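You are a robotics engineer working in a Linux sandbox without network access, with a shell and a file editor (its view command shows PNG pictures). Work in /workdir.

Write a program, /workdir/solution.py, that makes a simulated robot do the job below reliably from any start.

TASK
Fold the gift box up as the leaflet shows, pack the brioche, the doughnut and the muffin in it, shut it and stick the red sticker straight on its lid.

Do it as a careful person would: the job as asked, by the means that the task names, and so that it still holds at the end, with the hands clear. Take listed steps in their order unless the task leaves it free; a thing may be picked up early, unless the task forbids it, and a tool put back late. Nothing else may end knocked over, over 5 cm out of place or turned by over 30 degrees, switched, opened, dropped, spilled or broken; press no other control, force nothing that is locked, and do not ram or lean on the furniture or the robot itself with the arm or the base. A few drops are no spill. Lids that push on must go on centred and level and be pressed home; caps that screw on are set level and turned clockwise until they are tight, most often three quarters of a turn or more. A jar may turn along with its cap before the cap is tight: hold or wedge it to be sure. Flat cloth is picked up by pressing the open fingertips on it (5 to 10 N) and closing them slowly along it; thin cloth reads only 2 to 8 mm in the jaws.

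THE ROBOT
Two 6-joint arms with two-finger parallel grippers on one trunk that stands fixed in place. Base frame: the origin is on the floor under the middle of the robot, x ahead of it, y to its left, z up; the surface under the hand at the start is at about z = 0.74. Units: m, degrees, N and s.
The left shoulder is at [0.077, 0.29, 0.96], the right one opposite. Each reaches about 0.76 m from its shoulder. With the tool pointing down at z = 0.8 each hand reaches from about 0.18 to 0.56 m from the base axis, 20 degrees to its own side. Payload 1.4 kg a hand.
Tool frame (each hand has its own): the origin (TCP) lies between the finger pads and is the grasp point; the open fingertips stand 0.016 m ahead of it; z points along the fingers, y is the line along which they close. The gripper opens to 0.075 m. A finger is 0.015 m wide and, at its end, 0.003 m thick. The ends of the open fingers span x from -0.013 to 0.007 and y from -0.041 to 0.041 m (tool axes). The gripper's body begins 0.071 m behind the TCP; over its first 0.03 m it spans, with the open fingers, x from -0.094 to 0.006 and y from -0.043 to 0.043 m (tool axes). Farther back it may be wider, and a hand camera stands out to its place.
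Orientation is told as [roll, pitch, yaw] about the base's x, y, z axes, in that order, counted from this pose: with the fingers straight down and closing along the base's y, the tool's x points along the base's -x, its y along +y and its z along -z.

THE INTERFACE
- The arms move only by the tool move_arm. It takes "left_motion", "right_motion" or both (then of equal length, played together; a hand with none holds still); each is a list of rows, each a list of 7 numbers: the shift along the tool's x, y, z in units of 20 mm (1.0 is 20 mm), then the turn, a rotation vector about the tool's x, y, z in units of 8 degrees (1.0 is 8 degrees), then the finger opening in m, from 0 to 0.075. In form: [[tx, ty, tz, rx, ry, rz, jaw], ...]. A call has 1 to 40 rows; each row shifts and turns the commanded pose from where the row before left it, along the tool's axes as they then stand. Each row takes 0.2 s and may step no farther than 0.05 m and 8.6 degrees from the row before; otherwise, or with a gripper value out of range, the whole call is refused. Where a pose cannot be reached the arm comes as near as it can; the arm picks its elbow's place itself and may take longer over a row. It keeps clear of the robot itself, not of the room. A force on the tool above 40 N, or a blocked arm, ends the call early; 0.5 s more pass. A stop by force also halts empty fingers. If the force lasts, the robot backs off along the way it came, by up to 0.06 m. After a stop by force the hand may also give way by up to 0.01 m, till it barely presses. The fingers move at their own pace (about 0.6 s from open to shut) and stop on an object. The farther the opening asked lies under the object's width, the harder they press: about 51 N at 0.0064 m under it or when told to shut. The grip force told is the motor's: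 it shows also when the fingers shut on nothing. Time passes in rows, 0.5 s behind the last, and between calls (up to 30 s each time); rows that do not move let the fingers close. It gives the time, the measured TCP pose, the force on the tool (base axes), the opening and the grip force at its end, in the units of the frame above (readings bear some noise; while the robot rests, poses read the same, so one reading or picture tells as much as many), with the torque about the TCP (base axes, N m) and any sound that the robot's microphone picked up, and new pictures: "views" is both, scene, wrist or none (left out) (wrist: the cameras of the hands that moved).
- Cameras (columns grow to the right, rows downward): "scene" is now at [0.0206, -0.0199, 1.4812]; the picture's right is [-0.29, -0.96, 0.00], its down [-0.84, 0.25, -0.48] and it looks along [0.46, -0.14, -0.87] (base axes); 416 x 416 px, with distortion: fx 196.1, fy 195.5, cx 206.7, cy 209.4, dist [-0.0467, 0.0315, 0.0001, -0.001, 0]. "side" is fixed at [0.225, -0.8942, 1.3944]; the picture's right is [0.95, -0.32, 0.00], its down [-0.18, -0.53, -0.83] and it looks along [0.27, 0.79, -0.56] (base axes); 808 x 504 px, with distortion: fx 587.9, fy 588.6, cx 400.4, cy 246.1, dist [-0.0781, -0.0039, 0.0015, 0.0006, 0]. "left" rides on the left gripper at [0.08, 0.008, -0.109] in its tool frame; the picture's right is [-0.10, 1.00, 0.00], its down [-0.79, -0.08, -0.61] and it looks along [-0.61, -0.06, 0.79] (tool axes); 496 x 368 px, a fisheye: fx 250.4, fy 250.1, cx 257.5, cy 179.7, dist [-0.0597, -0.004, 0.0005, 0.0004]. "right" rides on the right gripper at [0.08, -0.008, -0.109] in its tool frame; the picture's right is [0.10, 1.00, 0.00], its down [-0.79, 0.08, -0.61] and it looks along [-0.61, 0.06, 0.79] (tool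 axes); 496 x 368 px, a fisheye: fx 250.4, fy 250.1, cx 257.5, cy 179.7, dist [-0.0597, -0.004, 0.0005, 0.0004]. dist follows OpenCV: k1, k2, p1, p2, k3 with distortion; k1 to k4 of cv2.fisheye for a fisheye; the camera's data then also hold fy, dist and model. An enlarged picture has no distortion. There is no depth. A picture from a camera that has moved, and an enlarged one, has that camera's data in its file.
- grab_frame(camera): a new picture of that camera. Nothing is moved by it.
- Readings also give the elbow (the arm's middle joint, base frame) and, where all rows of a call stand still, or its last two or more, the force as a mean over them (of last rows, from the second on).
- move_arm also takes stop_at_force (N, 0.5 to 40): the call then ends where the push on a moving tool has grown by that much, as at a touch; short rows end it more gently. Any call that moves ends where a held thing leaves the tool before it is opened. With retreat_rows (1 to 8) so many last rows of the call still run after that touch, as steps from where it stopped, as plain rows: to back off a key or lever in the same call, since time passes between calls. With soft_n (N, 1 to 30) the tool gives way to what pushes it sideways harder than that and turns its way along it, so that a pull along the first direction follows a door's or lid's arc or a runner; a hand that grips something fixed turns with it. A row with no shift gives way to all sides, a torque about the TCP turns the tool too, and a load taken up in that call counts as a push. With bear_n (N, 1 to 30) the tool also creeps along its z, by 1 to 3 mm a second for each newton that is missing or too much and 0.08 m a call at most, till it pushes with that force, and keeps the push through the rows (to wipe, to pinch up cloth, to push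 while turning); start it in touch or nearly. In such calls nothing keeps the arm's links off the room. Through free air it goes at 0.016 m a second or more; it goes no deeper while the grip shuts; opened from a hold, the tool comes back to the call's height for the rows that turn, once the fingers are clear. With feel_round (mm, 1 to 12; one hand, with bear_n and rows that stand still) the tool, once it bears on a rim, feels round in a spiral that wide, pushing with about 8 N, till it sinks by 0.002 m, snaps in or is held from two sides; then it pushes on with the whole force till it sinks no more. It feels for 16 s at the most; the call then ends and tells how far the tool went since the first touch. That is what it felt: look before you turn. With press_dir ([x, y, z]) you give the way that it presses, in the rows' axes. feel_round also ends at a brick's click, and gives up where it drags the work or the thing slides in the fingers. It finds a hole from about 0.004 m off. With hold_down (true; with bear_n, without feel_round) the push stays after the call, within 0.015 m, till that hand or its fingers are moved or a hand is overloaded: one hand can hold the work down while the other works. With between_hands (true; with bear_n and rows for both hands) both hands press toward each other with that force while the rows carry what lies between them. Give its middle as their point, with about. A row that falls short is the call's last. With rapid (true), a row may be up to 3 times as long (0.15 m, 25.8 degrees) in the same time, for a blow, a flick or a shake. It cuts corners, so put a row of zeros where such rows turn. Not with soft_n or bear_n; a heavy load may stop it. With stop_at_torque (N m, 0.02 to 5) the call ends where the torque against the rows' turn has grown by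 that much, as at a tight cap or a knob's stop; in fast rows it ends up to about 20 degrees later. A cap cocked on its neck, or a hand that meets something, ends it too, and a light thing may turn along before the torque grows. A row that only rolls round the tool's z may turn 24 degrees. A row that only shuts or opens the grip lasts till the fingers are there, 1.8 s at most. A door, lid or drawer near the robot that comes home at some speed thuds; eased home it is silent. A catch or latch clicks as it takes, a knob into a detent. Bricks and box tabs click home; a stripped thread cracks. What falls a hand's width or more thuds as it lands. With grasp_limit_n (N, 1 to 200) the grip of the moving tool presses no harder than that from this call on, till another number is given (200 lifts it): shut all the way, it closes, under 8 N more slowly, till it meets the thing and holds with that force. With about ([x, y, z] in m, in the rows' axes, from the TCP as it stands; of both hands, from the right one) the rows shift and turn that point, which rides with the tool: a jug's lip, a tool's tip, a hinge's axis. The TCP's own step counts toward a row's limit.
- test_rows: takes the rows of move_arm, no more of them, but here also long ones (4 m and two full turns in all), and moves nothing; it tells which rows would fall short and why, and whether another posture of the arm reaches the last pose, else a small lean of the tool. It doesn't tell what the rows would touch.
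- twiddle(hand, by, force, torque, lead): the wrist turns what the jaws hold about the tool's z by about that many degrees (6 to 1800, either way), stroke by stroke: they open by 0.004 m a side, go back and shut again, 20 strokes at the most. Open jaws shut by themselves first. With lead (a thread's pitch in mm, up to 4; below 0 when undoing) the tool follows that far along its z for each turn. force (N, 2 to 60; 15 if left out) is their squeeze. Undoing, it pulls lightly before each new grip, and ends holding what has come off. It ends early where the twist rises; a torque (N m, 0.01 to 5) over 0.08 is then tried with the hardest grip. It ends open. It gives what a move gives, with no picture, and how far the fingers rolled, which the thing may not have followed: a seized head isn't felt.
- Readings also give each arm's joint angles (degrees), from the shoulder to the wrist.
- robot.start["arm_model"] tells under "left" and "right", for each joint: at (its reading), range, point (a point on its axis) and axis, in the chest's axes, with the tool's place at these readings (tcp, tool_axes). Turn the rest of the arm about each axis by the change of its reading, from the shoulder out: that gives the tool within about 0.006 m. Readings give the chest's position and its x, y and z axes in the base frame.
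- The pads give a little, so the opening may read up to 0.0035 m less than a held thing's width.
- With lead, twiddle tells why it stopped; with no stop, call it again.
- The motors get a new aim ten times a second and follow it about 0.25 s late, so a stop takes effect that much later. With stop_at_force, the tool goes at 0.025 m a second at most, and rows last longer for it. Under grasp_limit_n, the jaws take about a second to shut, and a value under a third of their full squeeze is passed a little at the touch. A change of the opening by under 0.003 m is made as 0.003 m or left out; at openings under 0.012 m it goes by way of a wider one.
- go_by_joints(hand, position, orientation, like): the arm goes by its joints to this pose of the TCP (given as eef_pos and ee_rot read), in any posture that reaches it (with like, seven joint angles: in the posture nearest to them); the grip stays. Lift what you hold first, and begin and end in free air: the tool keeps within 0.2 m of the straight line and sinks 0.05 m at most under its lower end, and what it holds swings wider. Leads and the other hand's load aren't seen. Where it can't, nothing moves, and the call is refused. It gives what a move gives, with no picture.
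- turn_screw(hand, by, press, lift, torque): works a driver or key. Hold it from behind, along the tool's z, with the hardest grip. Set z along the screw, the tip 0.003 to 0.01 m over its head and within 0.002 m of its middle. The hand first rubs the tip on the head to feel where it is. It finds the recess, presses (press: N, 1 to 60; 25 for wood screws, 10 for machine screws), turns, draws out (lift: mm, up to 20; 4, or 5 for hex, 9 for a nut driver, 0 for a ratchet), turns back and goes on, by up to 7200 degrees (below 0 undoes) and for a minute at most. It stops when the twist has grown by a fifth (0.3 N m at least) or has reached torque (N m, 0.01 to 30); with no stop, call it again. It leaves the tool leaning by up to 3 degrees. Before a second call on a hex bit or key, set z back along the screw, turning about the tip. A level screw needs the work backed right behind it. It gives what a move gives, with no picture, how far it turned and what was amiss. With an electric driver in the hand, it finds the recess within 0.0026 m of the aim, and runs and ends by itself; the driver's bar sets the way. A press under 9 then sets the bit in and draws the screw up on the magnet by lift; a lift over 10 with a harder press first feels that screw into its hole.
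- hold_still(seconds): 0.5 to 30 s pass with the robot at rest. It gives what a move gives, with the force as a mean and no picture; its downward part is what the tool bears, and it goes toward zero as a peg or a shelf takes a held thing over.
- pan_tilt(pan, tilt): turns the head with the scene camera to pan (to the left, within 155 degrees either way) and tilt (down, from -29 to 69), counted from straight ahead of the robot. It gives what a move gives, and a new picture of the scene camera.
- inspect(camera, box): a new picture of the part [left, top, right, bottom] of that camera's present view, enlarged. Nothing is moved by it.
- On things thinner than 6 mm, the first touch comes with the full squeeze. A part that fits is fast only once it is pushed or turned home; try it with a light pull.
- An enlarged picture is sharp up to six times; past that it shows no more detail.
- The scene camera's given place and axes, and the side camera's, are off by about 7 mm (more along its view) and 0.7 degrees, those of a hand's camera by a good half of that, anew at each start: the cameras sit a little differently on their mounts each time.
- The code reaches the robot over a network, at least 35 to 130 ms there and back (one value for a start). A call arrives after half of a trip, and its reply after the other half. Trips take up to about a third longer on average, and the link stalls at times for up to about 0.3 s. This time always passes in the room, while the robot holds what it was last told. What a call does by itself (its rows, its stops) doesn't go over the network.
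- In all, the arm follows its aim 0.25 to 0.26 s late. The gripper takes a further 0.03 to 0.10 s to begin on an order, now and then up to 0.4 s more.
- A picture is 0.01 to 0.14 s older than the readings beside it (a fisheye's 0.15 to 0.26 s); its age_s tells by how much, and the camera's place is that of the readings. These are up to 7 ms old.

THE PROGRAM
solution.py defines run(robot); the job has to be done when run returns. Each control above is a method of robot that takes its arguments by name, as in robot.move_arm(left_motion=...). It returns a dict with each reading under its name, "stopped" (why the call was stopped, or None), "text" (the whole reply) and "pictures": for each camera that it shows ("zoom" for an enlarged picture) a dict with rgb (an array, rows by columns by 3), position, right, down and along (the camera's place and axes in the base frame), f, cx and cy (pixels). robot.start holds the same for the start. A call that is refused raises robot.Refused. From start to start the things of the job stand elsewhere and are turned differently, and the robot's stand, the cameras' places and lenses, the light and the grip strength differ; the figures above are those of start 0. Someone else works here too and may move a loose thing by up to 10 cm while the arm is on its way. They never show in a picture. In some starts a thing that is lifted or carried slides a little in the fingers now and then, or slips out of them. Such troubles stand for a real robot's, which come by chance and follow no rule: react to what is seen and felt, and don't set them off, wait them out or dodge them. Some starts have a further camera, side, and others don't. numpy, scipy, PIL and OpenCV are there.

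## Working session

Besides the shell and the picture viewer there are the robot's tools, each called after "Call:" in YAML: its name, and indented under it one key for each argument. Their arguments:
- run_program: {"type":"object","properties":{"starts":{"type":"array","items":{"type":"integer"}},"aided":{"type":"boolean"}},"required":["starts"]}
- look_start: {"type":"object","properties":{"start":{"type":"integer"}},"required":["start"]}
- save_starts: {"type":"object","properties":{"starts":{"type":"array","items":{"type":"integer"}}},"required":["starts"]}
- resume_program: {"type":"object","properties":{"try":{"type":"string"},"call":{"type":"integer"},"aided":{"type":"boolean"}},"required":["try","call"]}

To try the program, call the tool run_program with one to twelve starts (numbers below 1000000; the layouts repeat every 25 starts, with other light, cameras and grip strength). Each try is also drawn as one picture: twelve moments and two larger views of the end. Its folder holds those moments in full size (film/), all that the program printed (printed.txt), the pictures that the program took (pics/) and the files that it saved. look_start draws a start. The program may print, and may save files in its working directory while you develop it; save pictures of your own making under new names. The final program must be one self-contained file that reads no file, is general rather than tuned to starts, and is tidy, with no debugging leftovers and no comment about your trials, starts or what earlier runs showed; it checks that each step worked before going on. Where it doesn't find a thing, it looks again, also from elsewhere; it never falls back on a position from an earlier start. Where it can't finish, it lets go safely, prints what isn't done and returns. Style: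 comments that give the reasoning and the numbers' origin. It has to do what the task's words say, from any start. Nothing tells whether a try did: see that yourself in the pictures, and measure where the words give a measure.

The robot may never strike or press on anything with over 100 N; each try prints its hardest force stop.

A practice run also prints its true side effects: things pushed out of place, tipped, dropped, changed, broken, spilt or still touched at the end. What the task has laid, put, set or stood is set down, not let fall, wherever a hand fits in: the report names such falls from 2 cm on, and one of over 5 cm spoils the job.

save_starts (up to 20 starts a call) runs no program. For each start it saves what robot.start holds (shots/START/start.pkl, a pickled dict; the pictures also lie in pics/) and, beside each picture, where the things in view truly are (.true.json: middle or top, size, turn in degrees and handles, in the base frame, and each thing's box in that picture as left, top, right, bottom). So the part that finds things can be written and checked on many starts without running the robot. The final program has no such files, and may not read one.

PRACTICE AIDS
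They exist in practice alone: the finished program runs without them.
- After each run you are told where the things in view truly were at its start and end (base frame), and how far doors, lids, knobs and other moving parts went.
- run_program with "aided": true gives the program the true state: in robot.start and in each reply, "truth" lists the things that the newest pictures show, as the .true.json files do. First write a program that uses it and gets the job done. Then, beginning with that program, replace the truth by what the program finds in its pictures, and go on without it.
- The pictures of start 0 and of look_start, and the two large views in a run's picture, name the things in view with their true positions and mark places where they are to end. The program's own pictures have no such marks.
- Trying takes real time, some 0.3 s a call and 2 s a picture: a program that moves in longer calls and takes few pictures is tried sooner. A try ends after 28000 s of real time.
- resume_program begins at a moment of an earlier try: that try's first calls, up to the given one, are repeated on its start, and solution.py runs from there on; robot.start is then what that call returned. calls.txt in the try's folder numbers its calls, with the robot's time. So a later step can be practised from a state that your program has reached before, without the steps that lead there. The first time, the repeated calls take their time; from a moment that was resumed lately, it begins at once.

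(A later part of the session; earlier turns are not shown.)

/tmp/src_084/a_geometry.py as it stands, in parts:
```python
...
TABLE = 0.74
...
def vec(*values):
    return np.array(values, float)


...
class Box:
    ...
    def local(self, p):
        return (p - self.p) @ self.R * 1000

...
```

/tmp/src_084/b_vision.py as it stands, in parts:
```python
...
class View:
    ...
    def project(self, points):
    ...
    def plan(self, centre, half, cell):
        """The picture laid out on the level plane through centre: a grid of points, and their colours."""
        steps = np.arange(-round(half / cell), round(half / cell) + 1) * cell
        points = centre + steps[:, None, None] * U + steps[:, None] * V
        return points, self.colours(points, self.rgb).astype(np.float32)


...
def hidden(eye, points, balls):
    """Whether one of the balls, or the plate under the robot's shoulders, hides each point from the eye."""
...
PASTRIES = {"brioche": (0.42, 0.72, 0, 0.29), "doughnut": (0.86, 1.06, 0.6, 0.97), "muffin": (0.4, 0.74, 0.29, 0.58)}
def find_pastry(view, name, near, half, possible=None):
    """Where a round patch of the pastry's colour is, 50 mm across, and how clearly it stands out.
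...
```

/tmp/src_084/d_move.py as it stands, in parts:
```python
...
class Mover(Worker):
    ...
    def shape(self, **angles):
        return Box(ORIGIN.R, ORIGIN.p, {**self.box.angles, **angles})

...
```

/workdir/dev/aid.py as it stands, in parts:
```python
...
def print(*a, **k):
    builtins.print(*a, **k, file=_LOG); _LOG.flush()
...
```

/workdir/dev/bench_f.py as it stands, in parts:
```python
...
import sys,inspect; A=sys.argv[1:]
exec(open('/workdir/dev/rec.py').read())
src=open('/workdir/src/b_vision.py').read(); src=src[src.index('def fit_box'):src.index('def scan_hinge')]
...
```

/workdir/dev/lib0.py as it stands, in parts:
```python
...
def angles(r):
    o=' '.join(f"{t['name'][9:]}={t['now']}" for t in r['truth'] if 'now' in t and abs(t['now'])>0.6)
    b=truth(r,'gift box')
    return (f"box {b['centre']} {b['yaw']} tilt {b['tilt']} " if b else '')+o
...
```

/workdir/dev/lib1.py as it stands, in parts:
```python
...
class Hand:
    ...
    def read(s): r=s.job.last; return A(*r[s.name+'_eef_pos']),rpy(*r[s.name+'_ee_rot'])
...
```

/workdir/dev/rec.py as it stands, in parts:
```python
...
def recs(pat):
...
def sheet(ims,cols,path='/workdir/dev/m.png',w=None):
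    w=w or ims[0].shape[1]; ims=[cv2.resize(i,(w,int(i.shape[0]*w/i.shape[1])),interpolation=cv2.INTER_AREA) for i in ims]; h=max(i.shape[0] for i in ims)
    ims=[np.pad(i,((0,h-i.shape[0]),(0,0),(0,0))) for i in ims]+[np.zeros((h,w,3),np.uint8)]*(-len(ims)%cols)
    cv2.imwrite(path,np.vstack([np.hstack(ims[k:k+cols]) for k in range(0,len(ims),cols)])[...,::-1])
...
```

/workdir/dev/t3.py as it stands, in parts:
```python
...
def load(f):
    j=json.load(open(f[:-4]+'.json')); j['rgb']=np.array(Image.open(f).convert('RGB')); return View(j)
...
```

```bash
cd /workdir; cat src/e_walls.py; cat dev/aid.py
```

```text
# ---------------------------------------------------------------- the front and back walls
#
# A crease springs back by a good third, so each panel is bent far beyond where it is to stay:
# held at an angle for some seconds, it comes to rest at 0.63 times (angle - 7).

def pinch_aim(box, side, roll, press=0):
    """One fingertip presses on the base while the other pad carries the front wall's edge up."""
    now = box.angles["front"]
    inner = 70 - 56.2 * cos(now)
    # The edge keeps its place on the pad, since the pad's friction is far above the wall's slope.
    angle = roll + np.degrees(np.arcsin(min(0.95, sin(now) + inner / 56.2 * sin(roll))))
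    jaw = inner * cos(roll) + 56.2 * cos(angle - roll)
    R = tool(sin(roll) * U + cos(roll) * W, side * U)
    return aim(box, (inner - 52, 35 * side, 1.5), R, jaw, side, -press * W)


def over_aim(box, side, press=0, at=15):
    """The open jaws upright across the front wall's edge. They push so many mm inward of their middle."""
    start = pinch_aim(box, side, 0)
    tips = box.local(start.p) - 16 * W - 2.5 * U
    return aim(box, tips, box.R.T @ start.R, 75, 0, -press * W, at=tips + at * U)


def lifting_aims(side):
    lifted = Box(ORIGIN.R, ORIGIN.p, {"front": 20})
    return [(side, over_aim(ORIGIN, side, 24)), (side, over_aim(ORIGIN, side).backed(0.03)), (side, pinch_aim(lifted, side, 36))]


def tipping_aim(box, side, tip_up, front, depth=32, jaw=0, press=0):
    """The front wall so many mm deep in the jaws, while the base is tipped up about the back crease."""
    R = rot(V, tip_up + front) @ tool(-cos(38) * U + sin(38) * side * V, side * W)
    tip = box.on("front", depth - 108, 100 * side, base=-tip_up, front=front)
    return aim(box, tip, R, jaw, 0, -press * W, at=82 * U + 90 * side * V)


def grasp_aim(box, side, jaw=0):
    """The front wall in the jaws. A wall that is still near the table is drawn up as they close."""
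    tip_up, front = -box.angles["base"], box.angles["front"]
    return tipping_aim(box, side, tip_up, front if tip_up > 15 else max(front, 66), jaw=jaw)


def pin_aim(box, side, force=0):
    """Shut fingers press the back wall on the table, leaning out of the front wall's way."""
    return aim(box, (84, 98 * side, 1.5), tool(W + 0.5 * side * V, -side * U), 0, 0, -force * W)


def tipping_aims(side):
    pin = pin_aim(ORIGIN, -side)
    return [(side, tipping_aim(ORIGIN, side, 0, 66, jaw=62).backed(0.05), pin), (side, tipping_aim(ORIGIN, side, 78, 26), pin),
            (side, tipping_aim(ORIGIN, side, 55, 0, 74, 75), pin), (-side, pin)]


class Walls(Mover):
    def slide(self, target):
        """Drags the flat blank or the shut box towards a place under a fingertip of each hand, by 50 degrees at most."""
        box, room = self.box, Room(self.obstacles())
        places = route(box, target, self.shape(), self.obstacles())[:14]
        p, R = np.array([place.p for place in places]), np.array([place.R for place in places])
        # A big panel would spread the push to its corners, where the table's friction has more lever.
        spots, height, press, leans = [(78, 135), (0, 145), (0, 203), (165, 128), (-78, 135)], 1.5, 6, (0.15, 0.4, 0.7)
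        if box.angles["lid"] > 80:
            spots, height, press = [(-25, 92), (25, 92)], 57.5, 3
        elif box.angles["front"] > 3:
            spots, leans = spots[:-1], leans[:-1]

        def presses(side, spot, lean):
            tips = p + R @ vec(*spot, height) / 1000
            # The soft arm has to be told of the table's friction, or it would stay 20 mm behind.
            pushes = [-press * W] + [press * (0.66 * unit(b - a + 1e-9) - W) for a, b in zip(tips, tips[1:])]
            path = [press_aim(side, tip, tips.mean(0), lean, push) for tip, push in zip(tips, pushes)]
            return path, min(15, self.hands[side].ease_of(path, room).min()) - 8 * lean

        def merit(pair):
            (left, left_ease), (right, right_ease) = pair
            # The hands are widest some 120 mm behind the TCP.
            apart = min(a.backed(0.12).p[1] - b.backed(0.12).p[1] for a, b in zip(left, right))
            return min(left_ease, right_ease, (apart - 0.21) * 300) + 10 * np.linalg.norm(left[0].p - right[0].p)

        options = [[presses(side, (u, k * v), lean) for u, v in spots for k in (1, -1) for lean in leans] for side in self.hands]
        best = max(product(*options), key=merit)
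        paths = {hand: path for hand, (path, _) in zip(self.hands.values(), best)}
        self.note(f"spots {[box.local(path[0].p)[:2].round().tolist() for path in paths.values()]} {merit(best):.0f}")
        self.park(self.hands[-1])
        for hand, path in paths.items():
            self.approach(hand, path[0], 0.025)
            hand.move(path[0].backed(0.008))
            hand.settle()
        self.move({hand: [path[0].backed(0), *path] for hand, path in paths.items()}, step=0.015)
        self.box = places[-1]
        self.note("slid", self.hands[1])
        self.move({hand: [path[-1].moved(0.04 * W)] for hand, path in paths.items()}, step=0.015)
        self.survey()

    def slide_to(self, aims):
        """Slides the box to where the hands reach the aims."""
        for _ in range(7):
            target = self.make_room(self.shape(), aims)
            if same_place(target, self.box):
                break
            self.slide(target)

    def lift_front(self, hand):
        """One lift of the front wall, from over it. Each leaves it higher, so that the next gets a better grip."""
        box, side = self.box, hand.side
        flat, start = box.angles["front"] < 4, over_aim(box, side)
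        self.approach(hand, start)
        hand.move(start.backed(0.008))
        hand.settle()
        self.look(hand)
        # A push that began in the air would swing the soft wrist aside.
        hand.move(start.backed(-0.002), step=0.004)
        at = 15 if box.angles["front"] < 5 else 33
        hand.move(over_aim(box, side, 24, at), step=0.01)
        for _ in range(2 * flat):
            # The outer fingertip has to be on the table, 1.5 mm lower than the inner one, to catch the edge.
            high = hand.tip(-side)[2] - hand.tip(side)[2] + 1.5
            self.note(f"high {high:.1f}")
            if high > 0.7:
                at -= min(6 * high, 18)
                hand.move(over_aim(box, side, 24, at))
        hand.grip(0, 9)
        self.note("shut", hand)
        hand.move(*[pinch_aim(box, side, roll, 22).opened(0) for roll in np.linspace(0, 22 if flat else 36, 8)[1:]], step=0.01)
        self.note("rolled", hand)
        if not flat:
            self.wait(2)
        hand.jaw = min(0.075, hand.width() + 0.003)
        hand.move(hand.goal.moved(0.005 * W).opened(hand.jaw), start.moved(0.05 * W + 0.005 * box.R[:, 0]))

    def clear_blank(self):
        self.find_pastries()
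        for lift in (12, 12, 0, 22, 0, 12, 0):
            on_it = [name for name, place in self.pastries.items() if self.off_card(place) < 0.02]
            if not on_it:
                return
            self.pull_free(max(on_it, key=lambda name: self.pastries[name][1]), lift)
        raise Trouble("a pastry clings to the blank")

    def raise_front(self):
        self.survey(front=(0, 75))
        self.clear_blank()
        side = self.best_side(self.shape(), lifting_aims)
        for lifts in range(12):
            # From 26 degrees on a finger fits under the wall; more is safer.
            if self.box.angles["front"] > (40 if lifts < 7 else 26):
                return
            if lifts % 3 == 0:
                # Each lift drags the blank a few mm. If the wall still lies flat, the other hand tries.
                side *= -1 if lifts and self.box.angles["front"] < 4 else 1
                self.slide_to(lifting_aims(side))
                self.calibrate_hands()
                self.park(self.hands[-side])
            self.lift_front(self.hands[side])
            self.survey(front=(0, 75))
        raise Trouble("the front wall stays down")

    def grasp_front(self, hand):
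        start = grasp_aim(self.box, hand.side, 62).moved(self.box.R @ vec(-0.004, 0, -0.002))
        self.approach(hand, start, 0.05)
        hand.move(start)
        hand.settle()
        hand.move(grasp_aim(self.box, hand.side), step=0.002, grip=15)
        self.pinch(hand)
        self.note("grasped", hand)

    def pin_back(self, hand):
        at = lambda *args: pin_aim(self.box, hand.side, *args)
        self.approach(hand, at(), 0.025)
        hand.move(at().backed(0.006))
        hand.settle()
        hand.move(at(), at(12), step=0.01)

    def bend_back(self, hand):
        """Nothing gets a grip on the flat lid, so the base is turned over it, by the front wall."""
        side, other, angles = hand.side, self.hands[-hand.side], self.box.angles
        at = lambda *args, **more: tipping_aim(self.box, side, *args, **more)
        bent = angles["back"] - angles["base"]
        if bent < 15:
            self.park(hand)
            self.pin_back(other)
            self.grasp_front(hand)
        else:
            self.grasp_front(hand)
            hand.move(at(bent, max(angles["front"], 66 - bent)), step=0.015)
            angles.update(base=-bent, back=0)
            self.carry(hand, self.station(self.shape(), tipping_aims(side)[1:])[0], self.shape())
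            self.pin_back(other)
        hand.move(*[at(*way) for way in ((12, 66), (28, 57), (45, 46), (62, 36), (78, 26)) if way[0] > bent - 10], step=0.015)
        self.box.angles.update(base=-40, back=0, front=50)
        hand.settle(most=3)
        self.wait(3)
        self.note("first", hand)
        self.check_grip(hand)
        # The front crease would give before the back one goes farther, so the jaws now take the base with it.
        hand.lag = np.zeros(6)
        hand.move(at(60, 30), at(42, 33))
        hand.grip(75)
        self.box.angles.update(base=-36, front=52)
        self.glance(base=(-60, -15), front=(30, 80))
        self.note(f"rest {self.box.angles['base']:.0f} {self.box.angles['front']:.0f}", hand)
        # The open jaws come in 18 degrees steeper than the base lies, to pass on both sides of it.
        hand.move(at(np.clip(18 - self.box.angles["base"], 40, 62), 0, 74, 75), step=0.015)
        hand.settle()
        self.note("deep", hand)
        self.pinch(hand, 15)
        hand.move(at(70, 0, 74), grip=200)
        self.box.angles.update(base=-65, front=5)
        self.glance(base=(-80, -20), front=(0, 70))
        self.note(f"70: {self.box.angles['base']:.0f} {self.box.angles['front']:.0f}", hand)
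        if self.box.angles["front"] > 25 and self.box.angles["base"] > -55:
            self.box.angles.update(base=-30, front=55)
            raise Trouble(f"the {hand.name} hand does not have the base")
        other.move(other.goal.backed(0.03), step=0.015)
        self.box.angles.update(base=-80, front=15)
        self.park(other)
        hand.move(at(88, 0, 74))
        aims = [(side, tipping_aim(ORIGIN, side, tip_up, 0, 74)) for tip_up in (88, 153)]
        self.carry(hand, self.station(self.shape(), aims)[0], self.shape())
        hand.move(at(95, 0, 74, press=6), at(120, 0, 74, press=6), at(140, 0, 74, press=8), at(151, 0, 74, press=9))
        hand.settle([W], 5, 0.004, 1)
        self.wait(6)
        self.note("held", hand)
        hand.lag = np.zeros(6)
        hand.move(at(120, 0, 74, press=4), at(90, 0, 74, press=1))
        hand.grip(60)
        self.note("open", hand)
        hand.move(at(88, 15, 32, 60), step=0.015)
        self.pinch(hand)
        self.note("shallow", hand)

    def set_front(self, hand):
        """Lays the base down again, which lifts the lid, and bends the front wall for good."""
        side = hand.side
        at = lambda *args, **more: tipping_aim(self.box, side, *args, **more)
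        tipped = self.box.angles["base"] < -15
        aims = [(side, tipping_aim(ORIGIN, side, *way)) for way in ((0, 88), (0, 136), (88, 0))[:2 + tipped]]
        aims += [(holder, hold_aim(ORIGIN, holder)) for holder in self.hands]
        self.carry(hand, self.station(self.shape(base=0, front=88, back=0), aims)[0], self.shape())
        hand.move(*[at(60, 30), at(30, 60)] * tipped, at(0, 88, press=3), step=0.02)
        self.box.angles.update(base=0, front=80, back=63, lid=3)
        hand.settle([W])
        self.note("down", hand)
        hand.move(at(0, 100, press=5), at(0, 118, press=6), at(0, 136, press=7))
        hand.settle([W], 4, 0.003, 1)
        self.wait(5)
        self.note("over", hand)
        hand.lag = np.zeros(6)
        hand.move(at(0, 110, press=4), at(0, 82, press=1))
        hand.grip(40)
        hand.move(hand.goal.moved(0.045 * W))
        self.park(hand)

    def raise_back(self):
        self.survey(base=(-96, 0), back=(0, 90), front=(0, 100))
        angles = self.box.angles
        # Either the base or the lid lies on the table.
        angles["base" if angles["back"] > -angles["base"] else "back"] = 0
        if angles["back"] - angles["base"] < 15:
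            angles.update(base=0, back=0)
            hand = self.hands[self.best_side(self.shape(), tipping_aims)]
            self.slide_to(tipping_aims(hand.side))
        else:
            hand = self.handiest(lambda side: [grasp_aim(self.box, side, 62).backed(0.05), grasp_aim(self.box, side)])
        # The lid's weight opens the crease by 20 degrees when it is the lid that stands up.
        if angles["back"] < 52 and angles["base"] > -76:
            self.bend_back(hand)
        else:
            self.grasp_front(hand)
        self.set_front(hand)
        self.survey(back=(0, 90), front=(45, 100), lid=(-9, 24))
        if self.box.angles["back"] < 52 or self.box.angles["front"] < 65:
            raise Trouble("the front and back walls do not stand")


# ================================================================ development aids
import builtins, pickle, traceback, time
np.set_printoptions(precision=1, suppress=True, linewidth=200)
_LOG = open('log.txt', 'w')
def print(*a, **k):
    builtins.print(*a, **k, file=_LOG); _LOG.flush()
TRUE = {'front': 'front wall', 'back': 'back wall', 'lid': 'lid', 'tuck': 'tuck flap'}
for _s in ('left', 'right'):
    for _k, _n in dict(front_ear='front ear', back_ear='back ear', inner='inner wall', outer='outer wall', top='wall top', wing='lid wing').items():
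        TRUE[f'{_k}_{_s}'] = f'{_s} {_n}'
def short(k): return k.replace('_left','L').replace('_right','R').replace('front_ear','fe').replace('back_ear','be')
def brief(angles, least=2.5):
    return ' '.join(f"{short(k)}={v:.0f}" for k, v in angles.items() if abs(v) > least)
def ints(a): return '[' + ' '.join('%d' % x for x in np.round(a)) + ']'
class Stop(Exception): pass
class Aided(Job):
    first, last, tries, offset = 0, 9, 4, np.zeros(3)
    def __init__(self, robot):
        self.true, self.things, self.count, self.t0 = {}, {}, 0, time.time()
        super().__init__(robot); self.absorb(robot.start)
        if 'side' in robot.start.get('pictures', {}): self.side_camera = robot.start['pictures']['side']
    def absorb(self, reply):
        for t in reply.get('truth', []): self.things[t['name']] = t
        self.true = {k: self.things['gift box ' + n]['now'] for k, n in TRUE.items() if 'gift box ' + n in self.things}
    def call(self, name, **k):
        r = super().call(name, **k); self.absorb(r); self.count += 1
        if r.get('stopped') or 'out of reach' in r['text'] or any(w in r['text'].lower() for w in ('sound', 'click', 'heard', 'thud', 'leant')):
            print(f'#{self.count}   !!', [l[:170] for l in r['text'].split('\n') if not l.startswith(('left_', 'right_', 'chest', 'head', 'clock', 'left joints', 'right joints', 'stops so far', 'truth'))][:3])
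        return r
    def true_box(self):
        t = self.things['gift box']
        R, b = rot(W, t['yaw'] + 90), t['tilt'] if t['tilt'] > 8 else 0
        return Box(R, vec(*t['centre'][:2], TABLE) - R[:, 0] * .052 * (1 - cos(b)), {**self.true, 'base': -b, 'back': self.true.get('back', 0) - b})
    def note(self, tag, h=None, thing=None):
        t = self.things.get('gift box'); s = ''
        if h: s = f'err{ints(self.box.R.T @ (h.pose()[0] - h.goal.p) * 1000)} w={h.width() * 1000:.1f} F{ints(self.box.R.T @ h.force())}'
        if t and h: s += f" box{ints(self.box.local(vec(*t['centre']) + self.offset))} {wrap(t['yaw'] + 90 - heading(self.box.R)):.0f} t{t['tilt']:.0f}"
        if thing == 'pastry' and t: thing = min(PASTRIES, key=lambda n: np.linalg.norm(vec(*self.things[n]['centre']) - h.pose()[0]))
        if thing in self.things:
            o = self.things[thing]; s += f" | {thing[:6]} inhand{ints((vec(*o['centre']) + self.offset - h.pose()[0]) * 1000)} onbox{ints(self.true_box().local(vec(*o['centre'])))} t{o.get('tilt')}"
            if 'yaw' in o: s += f" yaw{wrap(o['yaw'] - t['yaw']):.0f}"
        print(f"#{self.count} {self.state['clock']:.0f}s", tag, s, brief(self.true) if h and not thing else '')
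        if h: self.check()
    def keep(self, kind, view, **k):
        data = {n: v for n, v in view.data.items() if n != 'rgb'}; data['png'] = cv2.imencode('.png', view.rgb)[1].tobytes()
        with open('recs.pkl', 'ab') as f: pickle.dump(dict(kind=kind, count=self.count, data=data, p=view.p, R=view.R, balls=self.balls(), box=(self.box.R, self.box.p, dict(self.box.angles)), true=dict(self.true), tbox=self.things.get('gift box'), **k), f)
    def truly(self, k): return self.true_box().angles[k] if 'gift box' in self.things else 0
    def wrong(self, box, ranges): return ' '.join(f'{short(k)}={box.angles[k]:.0f}({self.truly(k):.0f})' for k in ranges)
    def note_look(self, hand, view, box, twist, after, share, ranges):
        self.keep(hand.name, view, tcp=hand.pose()[0], ranges=ranges)
        if share < .55 or np.abs(twist[:3]).max() > .009 or any(abs(box.angles[k] - self.truly(k)) > 5 for k in ranges):
            print(f'#{self.count}   look {hand.name} share {share:.2f} d', ints(-twist[:3] * 1000), ints(-np.degrees(twist[3:])), 'sd', np.sqrt(np.diag(after)[:3]) * 1000, self.wrong(box, ranges))
    def note_survey(self, view, box, after, share, ranges):
        self.keep('scene', view, ranges=ranges); s = ''; bad = True
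        if 'gift box' in self.things:
            T = self.true_box(); place = view.p + (box.p - view.p) * (TABLE - view.p[2]) / (box.p[2] - view.p[2]); d = place - T.p
            s = f'off{ints(d[:2] * 1000)} {wrap(heading(box.R) - heading(T.R)):.1f}'
            bad = np.abs(d - self.offset).max() > .004 or any(abs(box.angles[k] - self.truly(k)) > 5 for k in ranges)
            if share > .65 and np.abs(d).max() < .03: self.offset = d
        if bad or share < .7: print(f'#{self.count}   survey share {share:.2f} sd', np.sqrt(np.diag(after))[[0, 1, 5]] * 1000, 'moved', ints((box.p - self.box.p) * 1000), s, self.wrong(box, ranges))
    def note_pastry(self, view, name, place, score):
        self.keep(name, view, place=place); d = (place - self.offset - self.things[name]['centre'])[:2] * 1000 if name in self.things else np.zeros(2)
        if score < .7 or np.abs(d).max() > 14: print(f'#{self.count}   {name} score {score:.2f} off{ints(d)}')
    def note_map(self, sights):
        for view, balls in sights: self.keep('map', view, fixed=self.fixed, mballs=balls, edge=self.edge, sticker=(self.sticker.R, self.sticker.p))
        b = self.things.get('brioche'); s = self.things.get('red sticker')
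        if b and s: print(f"   edge {self.edge:.3f}({b['centre'][0] - .095:.2f}) left {self.left_edge:.3f}({b['centre'][1] + .105:.2f}) sticker off{ints((self.sticker.p - s['centre']) * 1000)} {wrap(heading(self.sticker.R) - s['yaw'] - 90):.0f}")
    def note_step(self, done, what, attempt):
        self.done = done; self.check(); print(f'== #{self.count} {self.state["clock"]:.0f}s real {time.time() - self.t0:.0f}s STEP {done} {what} try {attempt}')
        if done > self.last or attempt >= self.tries: raise Stop()
    def note_trouble(self):
        print('   at', ' < '.join(f'{f.name}:{f.lineno}' for f in traceback.extract_tb(__import__('sys').exc_info()[2])[:0:-1]), brief(self.true)); self.check()
        if self.box is not None and self.wide is not None: self.keep('trouble', self.head_view(self.box.world((30, 0, 30)), .28)); self.side()
    def side(self, half=0.25):
        if hasattr(self, 'side_camera'):
            v = View(self.side_camera); P = self.box.world((20, 0, 50)); c, r = v.project(P); d = half * v.focal[0] / np.linalg.norm(P - v.p)
            self.call('inspect', camera='side', box=[int(max(0, c - d)), int(max(0, r - .62 * d)), int(min(807, c + d)), int(min(503, r + .62 * d))])
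    def check(self):
        d = {k: v for k, v in self.__dict__.items() if k not in ('robot', 'hands', 't0')}
        d['state'] = {k: v for k, v in self.state.items() if k != 'pictures'}
        def pack(v):
            if isinstance(v, View): return ('@View', dict(v.__dict__, data={**v.data, 'rgb': None}, rgb=[0] * len(v.rgb)))
            return ('@' + type(v).__name__, v.__dict__) if isinstance(v, (Aim, Box)) else v
        d = {k: pack(v) for k, v in d.items()}
        if 'side_camera' in d: d['side_camera'] = {**d['side_camera'], 'rgb': None}
        hands = {s: {k: pack(v) for k, v in h.__dict__.items() if k != 'job'} for s, h in self.hands.items()}
        pickle.dump((d, hands), open(f'ck_{self.count}.pkl', 'wb'))
    def restore(self, run, count):
        def unpack(v):
            if isinstance(v, tuple) and len(v) == 2 and isinstance(v[0], str) and v[0][0] == '@':
                o = object.__new__(globals()[v[0][1:]]); o.__dict__.update(v[1]); return o
            return v
        d, hands = pickle.load(open(f'/workdir/runs/{run}/ck_{count}.pkl', 'rb'))
        self.__dict__.update({k: unpack(v) for k, v in d.items() if k not in ('first', 'last', 'tries')})
        for s, h in hands.items(): self.hands[s].__dict__.update({k: unpack(v) for k, v in h.items()})
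    def go_on(self):
        for name in ('get_bearings', 'raise_front', 'raise_back', 'build_sides', 'pack_pastries', 'bend_wings', 'shut')[:self.done]: setattr(type(self), name, lambda self: None)
        self.work()
def run(robot):
    j = Aided(robot)
    try: experiment(j, j.hands[1], j.hands[-1])
    except Stop: pass
    except Exception: print('CRASH', ' < '.join(f'{f.name}:{f.lineno}' for f in traceback.extract_tb(__import__('sys').exc_info()[2])[:0:-1]), traceback.format_exc().strip().split('\n')[-1])
    print(f'== END #{j.count} {j.state["clock"]:.0f}s real {time.time() - j.t0:.0f}s', brief(j.true))
```

```bash
cd /workdir; sed -n 1,75p src/g_lid.py; cat dev/rec.py; cat dev/lg.sh; cat dev/s.sh
```

```text
# ---------------------------------------------------------------- packing and shutting

def tuck_aim(box, side, angle, jaw=0, press=0):
    """The tuck flap 25 mm deep in the jaws."""
    tip = box.on("tuck", 235, 30 * side, tuck=angle)
    R = leaning(side, 20, 90 - box.angles["back"] - box.angles["lid"] - angle, 1)
    return aim(box, tip, R, jaw, 0, -press * W, at=box.on("lid", 209.3, 30 * side))


def wing_aim(box, side, angle, off=3, ahead=0):
    """The front finger on the outside of a wing, and the rear finger behind the lid, which may give way ahead."""
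    name = "wing" + SIDE_NAME[side]
    tip = box.on(name, 160, 143 * side, -off, **{name: angle}) - ahead * U
    jaw = box.on("lid", 160, 0)[0] - tip[0] + np.interp(angle, (90, 140), (12, 4))
    return aim(box, tip, leaning(side, 52), np.clip(jaw, 20, 70), side)


def backstop_aim(box, side, off=0, force=0):
    """The flat side of the shut fingers behind the back wall; the hand lies out past the lid."""
    R = rot(W, -side * 3) @ rot(U, -side * 62) @ tool(W, V)
    return aim(box, (58.5 + off, 42 * side, 36), R, 0, 0, -force * U)


def tucking_aim(box, side, lid, tuck, off=1):
    """The front fingertip on the outside of the tuck flap and the rear one on the lid. The forces
    are those of the two creases."""
    tip = box.on("tuck", 240, -35 * side, -off, lid=lid, tuck=tuck)
    push = np.interp(tuck, (45, 110), (0, 2.5)) * rot(V, -lid - tuck) @ -U + lid / 28 * rot(V, -lid) @ -U
    R = leaning(side, 15, -np.clip(lid - 32, 0, 36), 1)
    return aim(box, tip, R, np.interp(tuck, (60, 100), (50, 36)), -side, push)


def lid_aim(box, side, lid, press=0, lean=5, jaw=60):
    """The rear finger on the lid, and the front finger clear of the box."""
    return aim(box, box.on("lid", 183, -35 * side, -1, lid=lid), leaning(side, 15, -lean, 1), jaw, side, -press * W)


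def shutting_aims(shape, side):
    stop = backstop_aim(shape, -side, 14)
    alone = [tuck_aim(shape, side, 0, 50).backed(0.045), tuck_aim(shape, side, 84)]
    paired = [tucking_aim(shape, side, 0, 45, 10).backed(0.035), tucking_aim(shape, side, 52, 103),
              tucking_aim(shape, side, 70, 106), lid_aim(shape, side, 72), lid_aim(shape, side, 90)]
    return [(side, goal) for goal in alone] + [(side, goal, stop) for goal in paired] + [(-side, stop), (-side, stop.backed(0.03))]


class Lid(Sides):
    def pack(self, name):
        """Puts a pastry in the farthest free place: the box is 220 mm long inside, a pastry takes 66."""
        hand, box = self.hands[1], self.box
        v = max(range(-66, 67, 3), key=lambda v: min([62] + [abs(v - taken) for taken in self.packed.values()]))
        self.take(name)
        # The pastry passes 12 mm over the wall.
        hand.travel(pastry_aim(box.world((-25, 170, 0)), heading(box.R), 66 + hand.laden[2]))
        hand.move(pastry_aim(box.world((-15, v, 0)), heading(box.R), 68 + hand.laden[2]))
        self.look(hand)
        self.set_down(box.world((-5, v, 0)), heading(box.R), 1.5)
        self.note("packed", hand, name)

    def pack_pastries(self):
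        self.survey()
        self.find_pastries()
        shape = self.shape()
        aims = [(1, pastry_aim(shape.world((-5, v, 0)), 0, height, 58)) for v in (-66, 66) for height in (0, 70)]
        aims += [(side, goal) for side in self.hands for goal in (wing_aim(shape, side, 0, 20), hold_aim(shape, side))]
        if self.pastries and not same_place(self.make_room(shape, aims), self.box):
            self.move_box(self.holder(), shape, aims)
        for hand in self.hands.values():
            self.let_go(hand)
        for _ in range(5):
            self.search_pastries()
            if self.pastries:
                self.pack(min(self.pastries, key=lambda name: self.pastries[name][0]))
                self.find_pastries()
exec(open('/workdir/dev/ck.py').read())
def recs(pat):
    for d in sorted(glob.glob(f'/workdir/runs/{pat}*')):
        try: f=open(d+'/recs.pkl','rb')
        except FileNotFoundError: continue
        while True:
            try: r=pickle.load(f)
            except EOFError: break
            r['data']['rgb']=cv2.imdecode(np.frombuffer(r['data']['png'],np.uint8),1)
            v=View(r['data']); v.p,v.R=r['p'],r['R']; r['view']=v; r['run']=d.split('/')[-1]; r['box']=Box(*r['box']); yield r
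def draw(view,box,balls,col=(0,255,0),im=None,scale=2):
    im=cv2.resize(view.rgb,None,fx=scale,fy=scale) if im is None else im
    e=Edges(view,box,balls,0.002)
    for p in (view.project(e.points)+.5)*scale-.5: cv2.circle(im,(int(p[0]),int(p[1])),1,col,-1)
    return im
def sheet(ims,cols,path='/workdir/dev/m.png',w=None):
    w=w or ims[0].shape[1]; ims=[cv2.resize(i,(w,int(i.shape[0]*w/i.shape[1])),interpolation=cv2.INTER_AREA) for i in ims]; h=max(i.shape[0] for i in ims)
    ims=[np.pad(i,((0,h-i.shape[0]),(0,0),(0,0))) for i in ims]+[np.zeros((h,w,3),np.uint8)]*(-len(ims)%cols)
    cv2.imwrite(path,np.vstack([np.hstack(ims[k:k+cols]) for k in range(0,len(ims),cols)])[...,::-1])
def tb(r):
    t=r['tbox']; R,b=rot(W,t['yaw']+90),t['tilt'] if t['tilt']>8 else 0
    return Box(R,vec(*t['centre'][:2],TABLE)-R[:,0]*.052*(1-cos(b)),{**r['true'],'base':-b,'back':r['true'].get('back',0)-b})
#!/bin/bash
# lg.sh run start [n]: step starts + n lines before each trouble
f=/workdir/runs/$1_start$2/log.txt; n=${3:-3}
echo "--- $2: $(grep STEP $f | awk '{printf "%s@%s ", $7, $3}') $(grep -c HEAL $f) heals $(grep -E '^Done' $f)"
grep -B$n -A1 -E '^(Trying|CRASH|Not done)' $f | grep -v -E 'STEP|^--' | sed -E 's/ (fe|be|inner|outer|top)[LR]=(8[4-9]|9[0-5])\b//g; s/ (front|back)=(89|90|91)\b//g; s/:[0-9]+//g; s/ < work//; s/Trying to/T/' | cut -c1-${4:-190}
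#!/bin/bash
# s.sh run start from to [width]: compact log lines between call numbers
awk -v a=$3 -v b=$4 '{ if (match($0,/#[0-9]+/)) n=substr($0,RSTART+1,RLENGTH-1)+0; if (n>=a && n<=b) print }' /workdir/runs/$1_start$2/log.txt | sed -E 's/ (fe|be|inner|outer|top)[LR]=(8[4-9]|9[0-5])\b//g; s/ (front|back)=(89|90|91)\b//g; s/^#([0-9]+) [0-9]+s/\1/; s/.*heard: /   /; s/ t0//; s/ +/ /g' | cut -c1-${5:-150}
```

```bash
cd /workdir; cat dev/ck.py; ls shots | tr '\n' ' '; python3 - <<'E'
import json,glob
for s in (0,1,5,9,13,22):
    fs=glob.glob(f'shots/{s}/**/*.true.json',recursive=True)
    th={}
    for f in fs:
        d=json.load(open(f)); d=d if isinstance(d,list) else d.get('things',d)
        for t in d: th[t['name']]=t
    print(s,[(n,[round(x,3) for x in t.get('centre',t.get('top',[0]))],t.get('size')) for n,t in th.items() if not n.startswith('gift box')])
E
```

```text
import sys,pickle,glob
sys.path.insert(0,'/workdir')
exec(''.join(open(f).read() for f in sorted(glob.glob('/workdir/src/[a-z]_*.py'))))
np.set_printoptions(precision=1,suppress=True,linewidth=200)
def ck(run,n): return pickle.load(open(glob.glob(f'/workdir/runs/{run}*/ck_{n}.pkl')[0],'rb'))
def job(run,n):
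    def unpack(v):
        if isinstance(v,tuple) and len(v)==2 and isinstance(v[0],str) and v[0][0]=='@':
            o=object.__new__(globals()[v[0][1:]]); o.__dict__.update(v[1]); return o
        return v
    d,hands=ck(run,n); J=object.__new__(Job); J.__dict__.update({k:unpack(v) for k,v in d.items()}); J.hands={}; J.note=lambda *a:print('   ',a[0])
    for s,h in hands.items():
        H=object.__new__(Hand); H.__dict__.update({k:unpack(v) for k,v in h.items()}); H.job=J; J.hands[s]=H
    return J
0 1 10 11 12 13 14 15 16 17 18 19 2 20 21 22 23 24 3 4 5 6 7 8 9 0 [('brioche', [0.395, 0.195, 0.757], None), ('doughnut', [0.486, 0.196, 0.758], None), ('muffin', [0.575, 0.192, 0.758], None), ('red sticker', [0.411, -0.456, 0.815], [0.06, 0.07, 0.0])]
1 [('brioche', [0.245, 0.195, 0.757], None), ('doughnut', [0.336, 0.196, 0.758], None), ('muffin', [0.425, 0.192, 0.758], None), ('red sticker', [0.218, -0.483, 0.815], [0.06, 0.07, 0.0]), ('label feeder', [0.265, -0.49, 0.777], [0.12, 0.118, 0.075]), ('cocoa bun packet', [0.305, -0.74, 0.819], [0.114, 0.042, 0.158])]
5 [('brioche', [0.245, 0.295, 0.757], None), ('doughnut', [0.336, 0.296, 0.758], None), ('muffin', [0.425, 0.292, 0.758], None), ('red sticker', [0.399, -0.402, 0.815], [0.06, 0.07, 0.0]), ('label feeder', [0.443, -0.383, 0.777], [0.12, 0.118, 0.075]), ('cocoa bun packet', [0.305, -0.64, 0.819], [0.114, 0.042, 0.158]), ('sugared bun packet', [0.395, -0.64, 0.819], [0.114, 0.042, 0.158])]
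9 [('brioche', [0.345, 0.345, 0.757], None), ('doughnut', [0.436, 0.346, 0.758], None), ('muffin', [0.524, 0.338, 0.76], None), ('red sticker', [0.467, -0.347, 0.815], [0.06, 0.07, 0.0]), ('label feeder', [0.509, -0.324, 0.777], [0.12, 0.118, 0.075]), ('cocoa bun packet', [0.405, -0.59, 0.819], [0.114, 0.042, 0.158]), ('green label clip', [0.31, -0.645, 0.777], [0.062, 0.01, 0.03]), ('sugared bun packet', [0.495, -0.59, 0.819], [0.114, 0.042, 0.158])]
13 [('brioche', [0.345, 0.245, 0.757], None), ('doughnut', [0.436, 0.246, 0.758], None), ('muffin', [0.525, 0.242, 0.758], None), ('red sticker', [0.328, -0.447, 0.815], [0.06, 0.07, 0.0]), ('label feeder', [0.37, -0.424, 0.777], [0.12, 0.118, 0.075]), ('cocoa bun packet', [0.405, -0.69, 0.819], [0.114, 0.042, 0.158])]
22 [('brioche', [0.395, 0.245, 0.757], None), ('doughnut', [0.486, 0.246, 0.758], None), ('muffin', [0.575, 0.242, 0.758], None), ('red sticker', [0.497, -0.392, 0.815], [0.06, 0.07, 0.0]), ('label feeder', [0.543, -0.379, 0.777], [0.12, 0.118, 0.075]), ('cocoa bun packet', [0.455, -0.69, 0.819], [0.114, 0.042, 0.158])]
```

View /workdir/start0/pics/000_side.png

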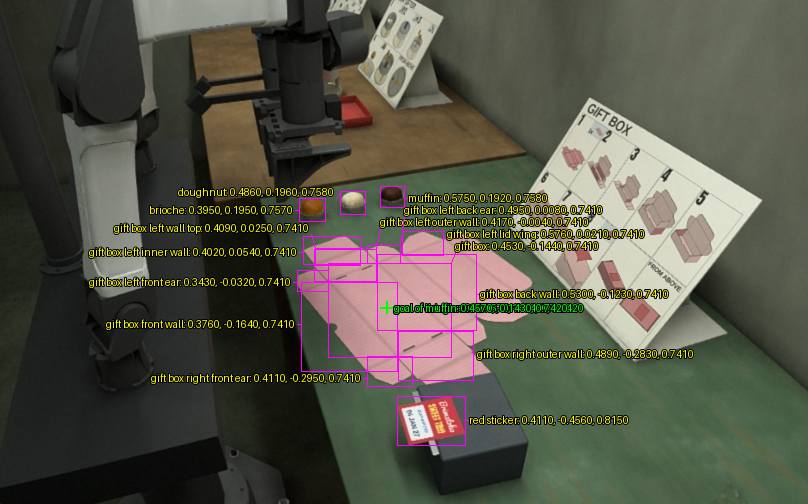

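```bash
cd /workdir; cat > dev/t1.py <<'E'
exec(open('/workdir/dev/rec.py').read())
ims=[]
for r in recs('084_'):
    if r['kind']=='map' and r['run'] not in [i[0] for i in ims]:
        v=r['view']; pts,rgb=v.plan(vec(0.45,0.3,TABLE),0.42,0.002)
        im=np.ascontiguousarray(rgb[::-1,::-1].astype(np.uint8))
        for y in (0.2,0.3,0.4,0.5,0.6): c=int((0.72-y)/0.002); cv2.line(im,(c,400),(c,420),(255,255,0))
        for x in (0.2,0.3,0.4,0.5,0.6): c=int((0.87-x)/0.002); cv2.line(im,(0,c),(20,c),(255,255,0))
        cv2.putText(im,r['run'][4:],(25,20),0,0.6,(255,255,0),2)
        ims.append((r['run'],im))
sheet([i[1] for i in ims],4,w=340)
E
python3 dev/t1.py
```

```text
(no output)
```

View /workdir/dev/m.png

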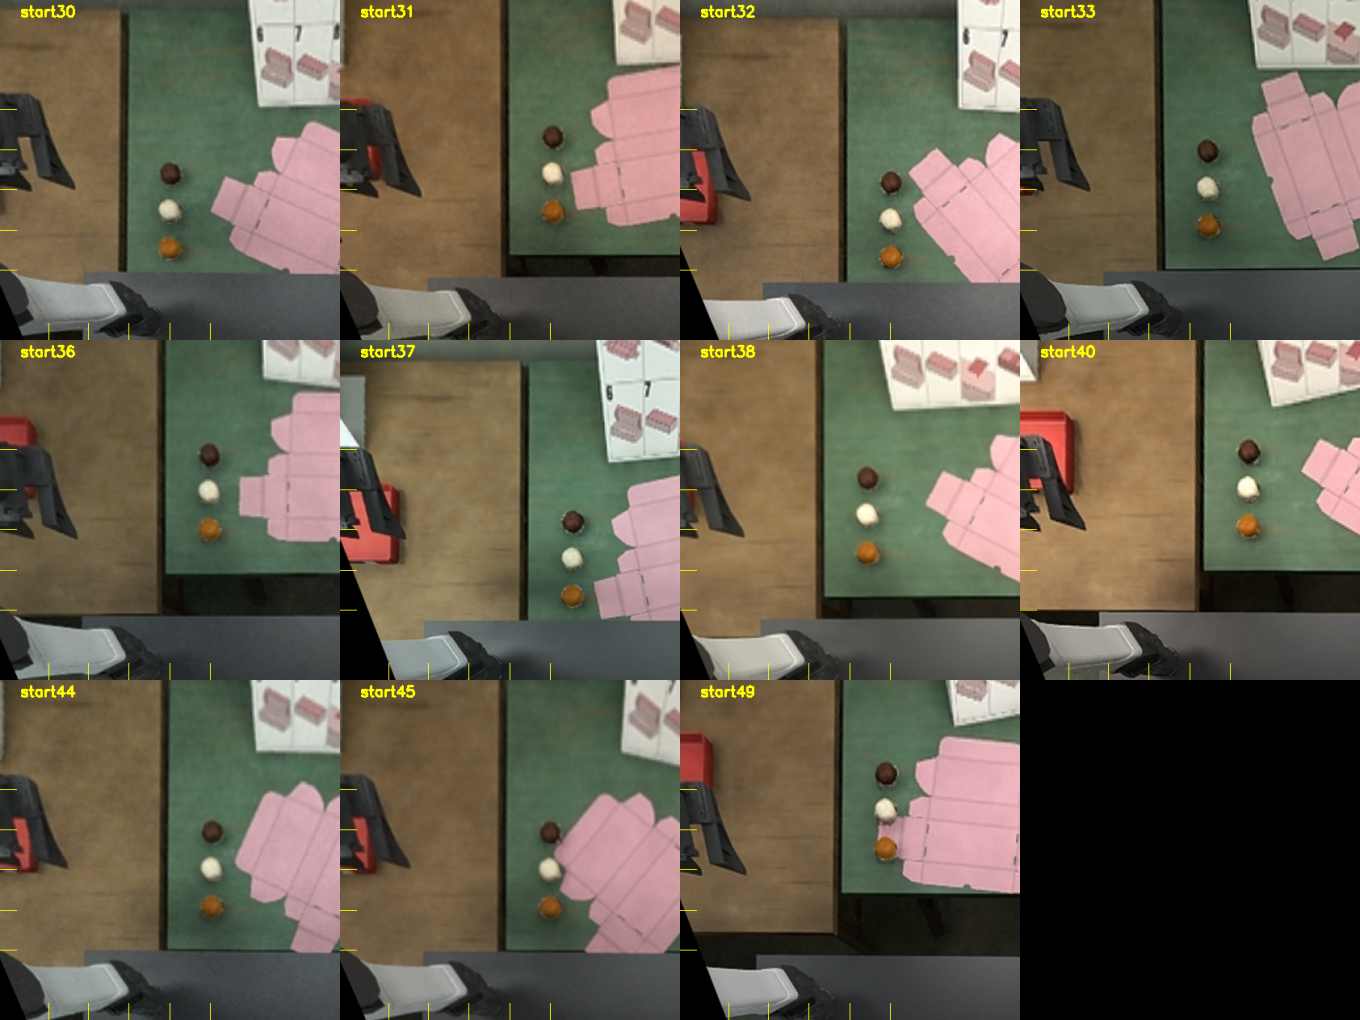

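```bash
cd /workdir; cat > dev/t1.py <<'E'
exec(open('/workdir/dev/rec.py').read())
np.set_printoptions(precision=2)
def st(rgb):
    r,g,b=rgb.reshape(-1,3).T; return np.r_[np.percentile(g/r,[10,90]),np.percentile(b/r,[10,90]),np.percentile(r,[10,90])]
def f(a): return '%.2f-%.2f %.2f-%.2f %3.0f-%3.0f'%tuple(a)
last={}
print('run: wood | brioche | muffin | doughnut   (g/r b/r r)')
for r in recs('084_'):
    v=r['view']
    if r['kind'] in PASTRIES and (r['run'],r['kind']) not in last:
        last[r['run'],r['kind']]=st(v.plan(r['place'],0.012,0.002)[1]); last[r['run'],r['kind'],'p']=r['place']
    if r['kind']=='map' and r['run'] not in last:
        last[r['run']]=1
        p=last[r['run'],'doughnut','p']
        w=st(v.plan(vec(p[0]+.05,p[1]+.2,TABLE),0.06,0.002)[1]); g=v.plan(vec(p[0]+.2,p[1]+.04,TABLE),0.03,0.002)[1].reshape(-1,3).mean(0)
        print(r['run'][-2:],f(w),*['| '+f(last[r['run'],k]) for k in ('brioche','muffin','doughnut')],g.round())
E
python3 dev/t1.py
```

```text
run: wood | brioche | muffin | doughnut   (g/r b/r r)
30 0.82-0.85 0.56-0.60 124-135 | 0.58-0.64 0.12-0.29 132-156 | 0.61-0.72 0.38-0.57  55- 79 | 0.95-0.98 0.78-0.87 196-218 [ 85. 111.  87.]
31 0.76-0.79 0.48-0.52 124-136 | 0.54-0.59 0.09-0.24 119-155 | 0.58-0.67 0.35-0.50  66- 83 | 0.90-0.94 0.71-0.79 228-245 [ 86. 105.  77.]
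32 0.79-0.82 0.54-0.58 129-140 | 0.56-0.63 0.10-0.29 151-181 | 0.58-0.69 0.38-0.55  67- 94 | 0.93-0.97 0.76-0.85 232-251 [ 96. 121.  94.]
33 0.83-0.85 0.55-0.58 105-115 | 0.57-0.63 0.09-0.27 103-131 | 0.62-0.72 0.39-0.55  55- 72 | 0.95-0.99 0.77-0.86 189-212 [74. 97. 74.]
36 0.85-0.87 0.58-0.62 104-113 | 0.60-0.66 0.13-0.28 128-158 | 0.63-0.74 0.41-0.59  55- 75 | 0.98-1.01 0.82-0.90 208-228 [ 77. 104.  82.]
37 0.86-0.88 0.59-0.63 120-142 | 0.60-0.66 0.12-0.30 122-142 | 0.65-0.75 0.43-0.62  63- 88 | 1.00-1.03 0.84-0.93 204-223 [ 92. 124.  98.]
38 0.79-0.82 0.51-0.55 144-156 | 0.56-0.62 0.11-0.27 144-189 | 0.60-0.69 0.38-0.53  74- 99 | 0.96-1.00 0.79-0.91 252-255 [102. 128.  95.]
40 0.77-0.80 0.51-0.54 158-172 | 0.54-0.61 0.09-0.27 160-200 | 0.58-0.69 0.38-0.54  73-103 | 0.95-1.00 0.79-0.93 251-255 [108. 132.  99.]
44 0.84-0.86 0.58-0.62 116-129 | 0.59-0.65 0.13-0.29 111-141 | 0.63-0.73 0.41-0.59  59- 78 | 0.97-1.01 0.82-0.91 211-229 [ 82. 110.  87.]
45 0.81-0.83 0.55-0.59 110-122 | 0.57-0.62 0.11-0.27 112-142 | 0.60-0.70 0.39-0.55  59- 77 | 0.93-0.97 0.78-0.86 208-227 [ 80. 102.  80.]
49 0.81-0.82 0.55-0.59 116-126 | 0.57-0.63 0.12-0.28 137-173 | 0.59-0.70 0.39-0.56  59- 83 | 0.93-0.97 0.78-0.87 224-246 [ 84. 108.  85.]
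```

```bash
cd /workdir; cat > dev/t1.py <<'E'
exec(open('/workdir/dev/rec.py').read())
np.set_printoptions(precision=2)
import collections
D=collections.defaultdict(list); left={}
for r in recs('08[2-4]_'):
    v=r['view']
    if r['kind'] not in PASTRIES: continue
    cam='head' if v.p[2]>1.3 else 'hand'
    if r['kind']=='doughnut' and r['run'] not in left: left[r['run']]=r['place'][1]+0.104
    half=0.33 if cam=='head' else 0.11
    p,s=find_pastry(v,r['kind'],r['place'],0.02)
    if s<0.6: continue
    med=np.median(v.plan(r['place'],half+.04,0.004)[1][...,1])
    c=v.plan(r['place'],0.012,0.002)[1].reshape(-1,3); R,G,B=c.T
    inbox=r['box'].angles['back']>60 and np.abs(r['box'].local(r['place'])[:2]/(50,110)).max()<1
    D[r['kind'],cam+('B' if inbox else '')].append(np.r_[np.percentile(G/R,[15,85]),np.percentile(B/R,[15,85]),np.percentile(G/med,[15,85]),np.percentile(R/med,[15,85])])
    if cam=='hand' and r['run'] in left:
        pts,c=v.plan(vec(r['place'][0]+.03,left[r['run']]+0.06,TABLE),0.02,0.002)
        px=v.project(pts).reshape(-1,2)
        if (px>5).all() and (px<np.array(v.rgb.shape[1::-1])-5).all() and not hidden(v.p,pts.reshape(-1,3),r['balls']).any():
            R,G,B=c.reshape(-1,3).T
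            D['wood','hand'].append(np.r_[np.percentile(G/R,[15,85]),np.percentile(B/R,[15,85]),np.percentile(G/med,[15,85]),np.percentile(R/med,[15,85])])
for k in sorted(D):
    a=np.array(D[k]); lo=np.percentile(a[:,::2],[2,50],0); hi=np.percentile(a[:,1::2],[50,98],0)
    print(k,len(a),*[f'| {n} {lo[0,i]:.2f} {lo[1,i]:.2f}-{hi[0,i]:.2f} {hi[1,i]:.2f}' for i,n in enumerate(('g/r','b/r','g/m','r/m'))])
E
python3 dev/t1.py
```

```text
('brioche', 'hand') 46 | g/r 0.51 0.55-0.60 0.65 | b/r 0.03 0.07-0.24 0.30 | g/m 0.41 0.73-0.97 2.05 | r/m 0.81 1.32-1.64 3.62
('brioche', 'head') 79 | g/r 0.54 0.57-0.62 0.66 | b/r 0.08 0.12-0.26 0.29 | g/m nan nan-nan nan | r/m nan nan-nan nan
('brioche', 'headB') 22 | g/r 0.50 0.56-0.60 0.63 | b/r 0.07 0.09-0.23 0.27 | g/m nan nan-nan nan | r/m nan nan-nan nan
('doughnut', 'hand') 33 | g/r 0.86 0.90-0.95 1.01 | b/r 0.61 0.70-0.81 0.88 | g/m 0.95 1.48-1.69 2.42 | r/m 1.06 1.60-1.84 2.61
('doughnut', 'head') 102 | g/r 0.86 0.95-0.98 1.04 | b/r 0.64 0.79-0.86 0.95 | g/m nan nan-nan nan | r/m nan nan-nan nan
('doughnut', 'headB') 18 | g/r 0.88 0.95-0.99 1.02 | b/r 0.69 0.80-0.88 0.93 | g/m 2.14 2.33-2.61 7.57 | r/m 2.20 2.46-2.70 7.60
('muffin', 'hand') 24 | g/r 0.53 0.57-0.68 0.75 | b/r 0.28 0.34-0.51 0.60 | g/m 0.16 0.25-0.35 0.51 | r/m 0.27 0.41-0.53 0.72
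('muffin', 'head') 114 | g/r 0.53 0.61-0.70 0.75 | b/r 0.37 0.40-0.56 0.61 | g/m nan nan-nan nan | r/m nan nan-nan nan
('muffin', 'headB') 10 | g/r 0.60 0.63-0.72 0.76 | b/r 0.39 0.43-0.58 0.62 | g/m 0.42 0.44-0.63 0.97 | r/m 0.63 0.71-0.89 1.35
('wood', 'hand') 66 | g/r nan nan-nan nan | b/r nan nan-nan nan | g/m 0.70 0.93-1.02 1.58 | r/m 0.87 1.14-1.28 1.92/workdir/dev/t1.py:22: RuntimeWarning: divide by zero encountered in divide
  D['wood','hand'].append(np.r_[np.percentile(G/R,[15,85]),np.percentile(B/R,[15,85]),np.percentile(G/med,[15,85]),np.percentile(R/med,[15,85])])
/workdir/dev/t1.py:22: RuntimeWarning: invalid value encountered in divide
  D['wood','hand'].append(np.r_[np.percentile(G/R,[15,85]),np.percentile(B/R,[15,85]),np.percentile(G/med,[15,85]),np.percentile(R/med,[15,85])])
/workdir/dev/t1.py:16: RuntimeWarning: divide by zero encountered in divide
  D[r['kind'],cam+('B' if inbox else '')].append(np.r_[np.percentile(G/R,[15,85]),np.percentile(B/R,[15,85]),np.percentile(G/med,[15,85]),np.percentile(R/med,[15,85])])
numpy/lib/_function_base_impl.py:4671: RuntimeWarning: invalid value encountered in subtract
  diff_b_a = subtract(b, a)
<string>:588: RuntimeWarning: Mean of empty slice.
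numpy/_core/_methods.py:136: RuntimeWarning: invalid value encountered in divide
  ret = um.true_divide(
```

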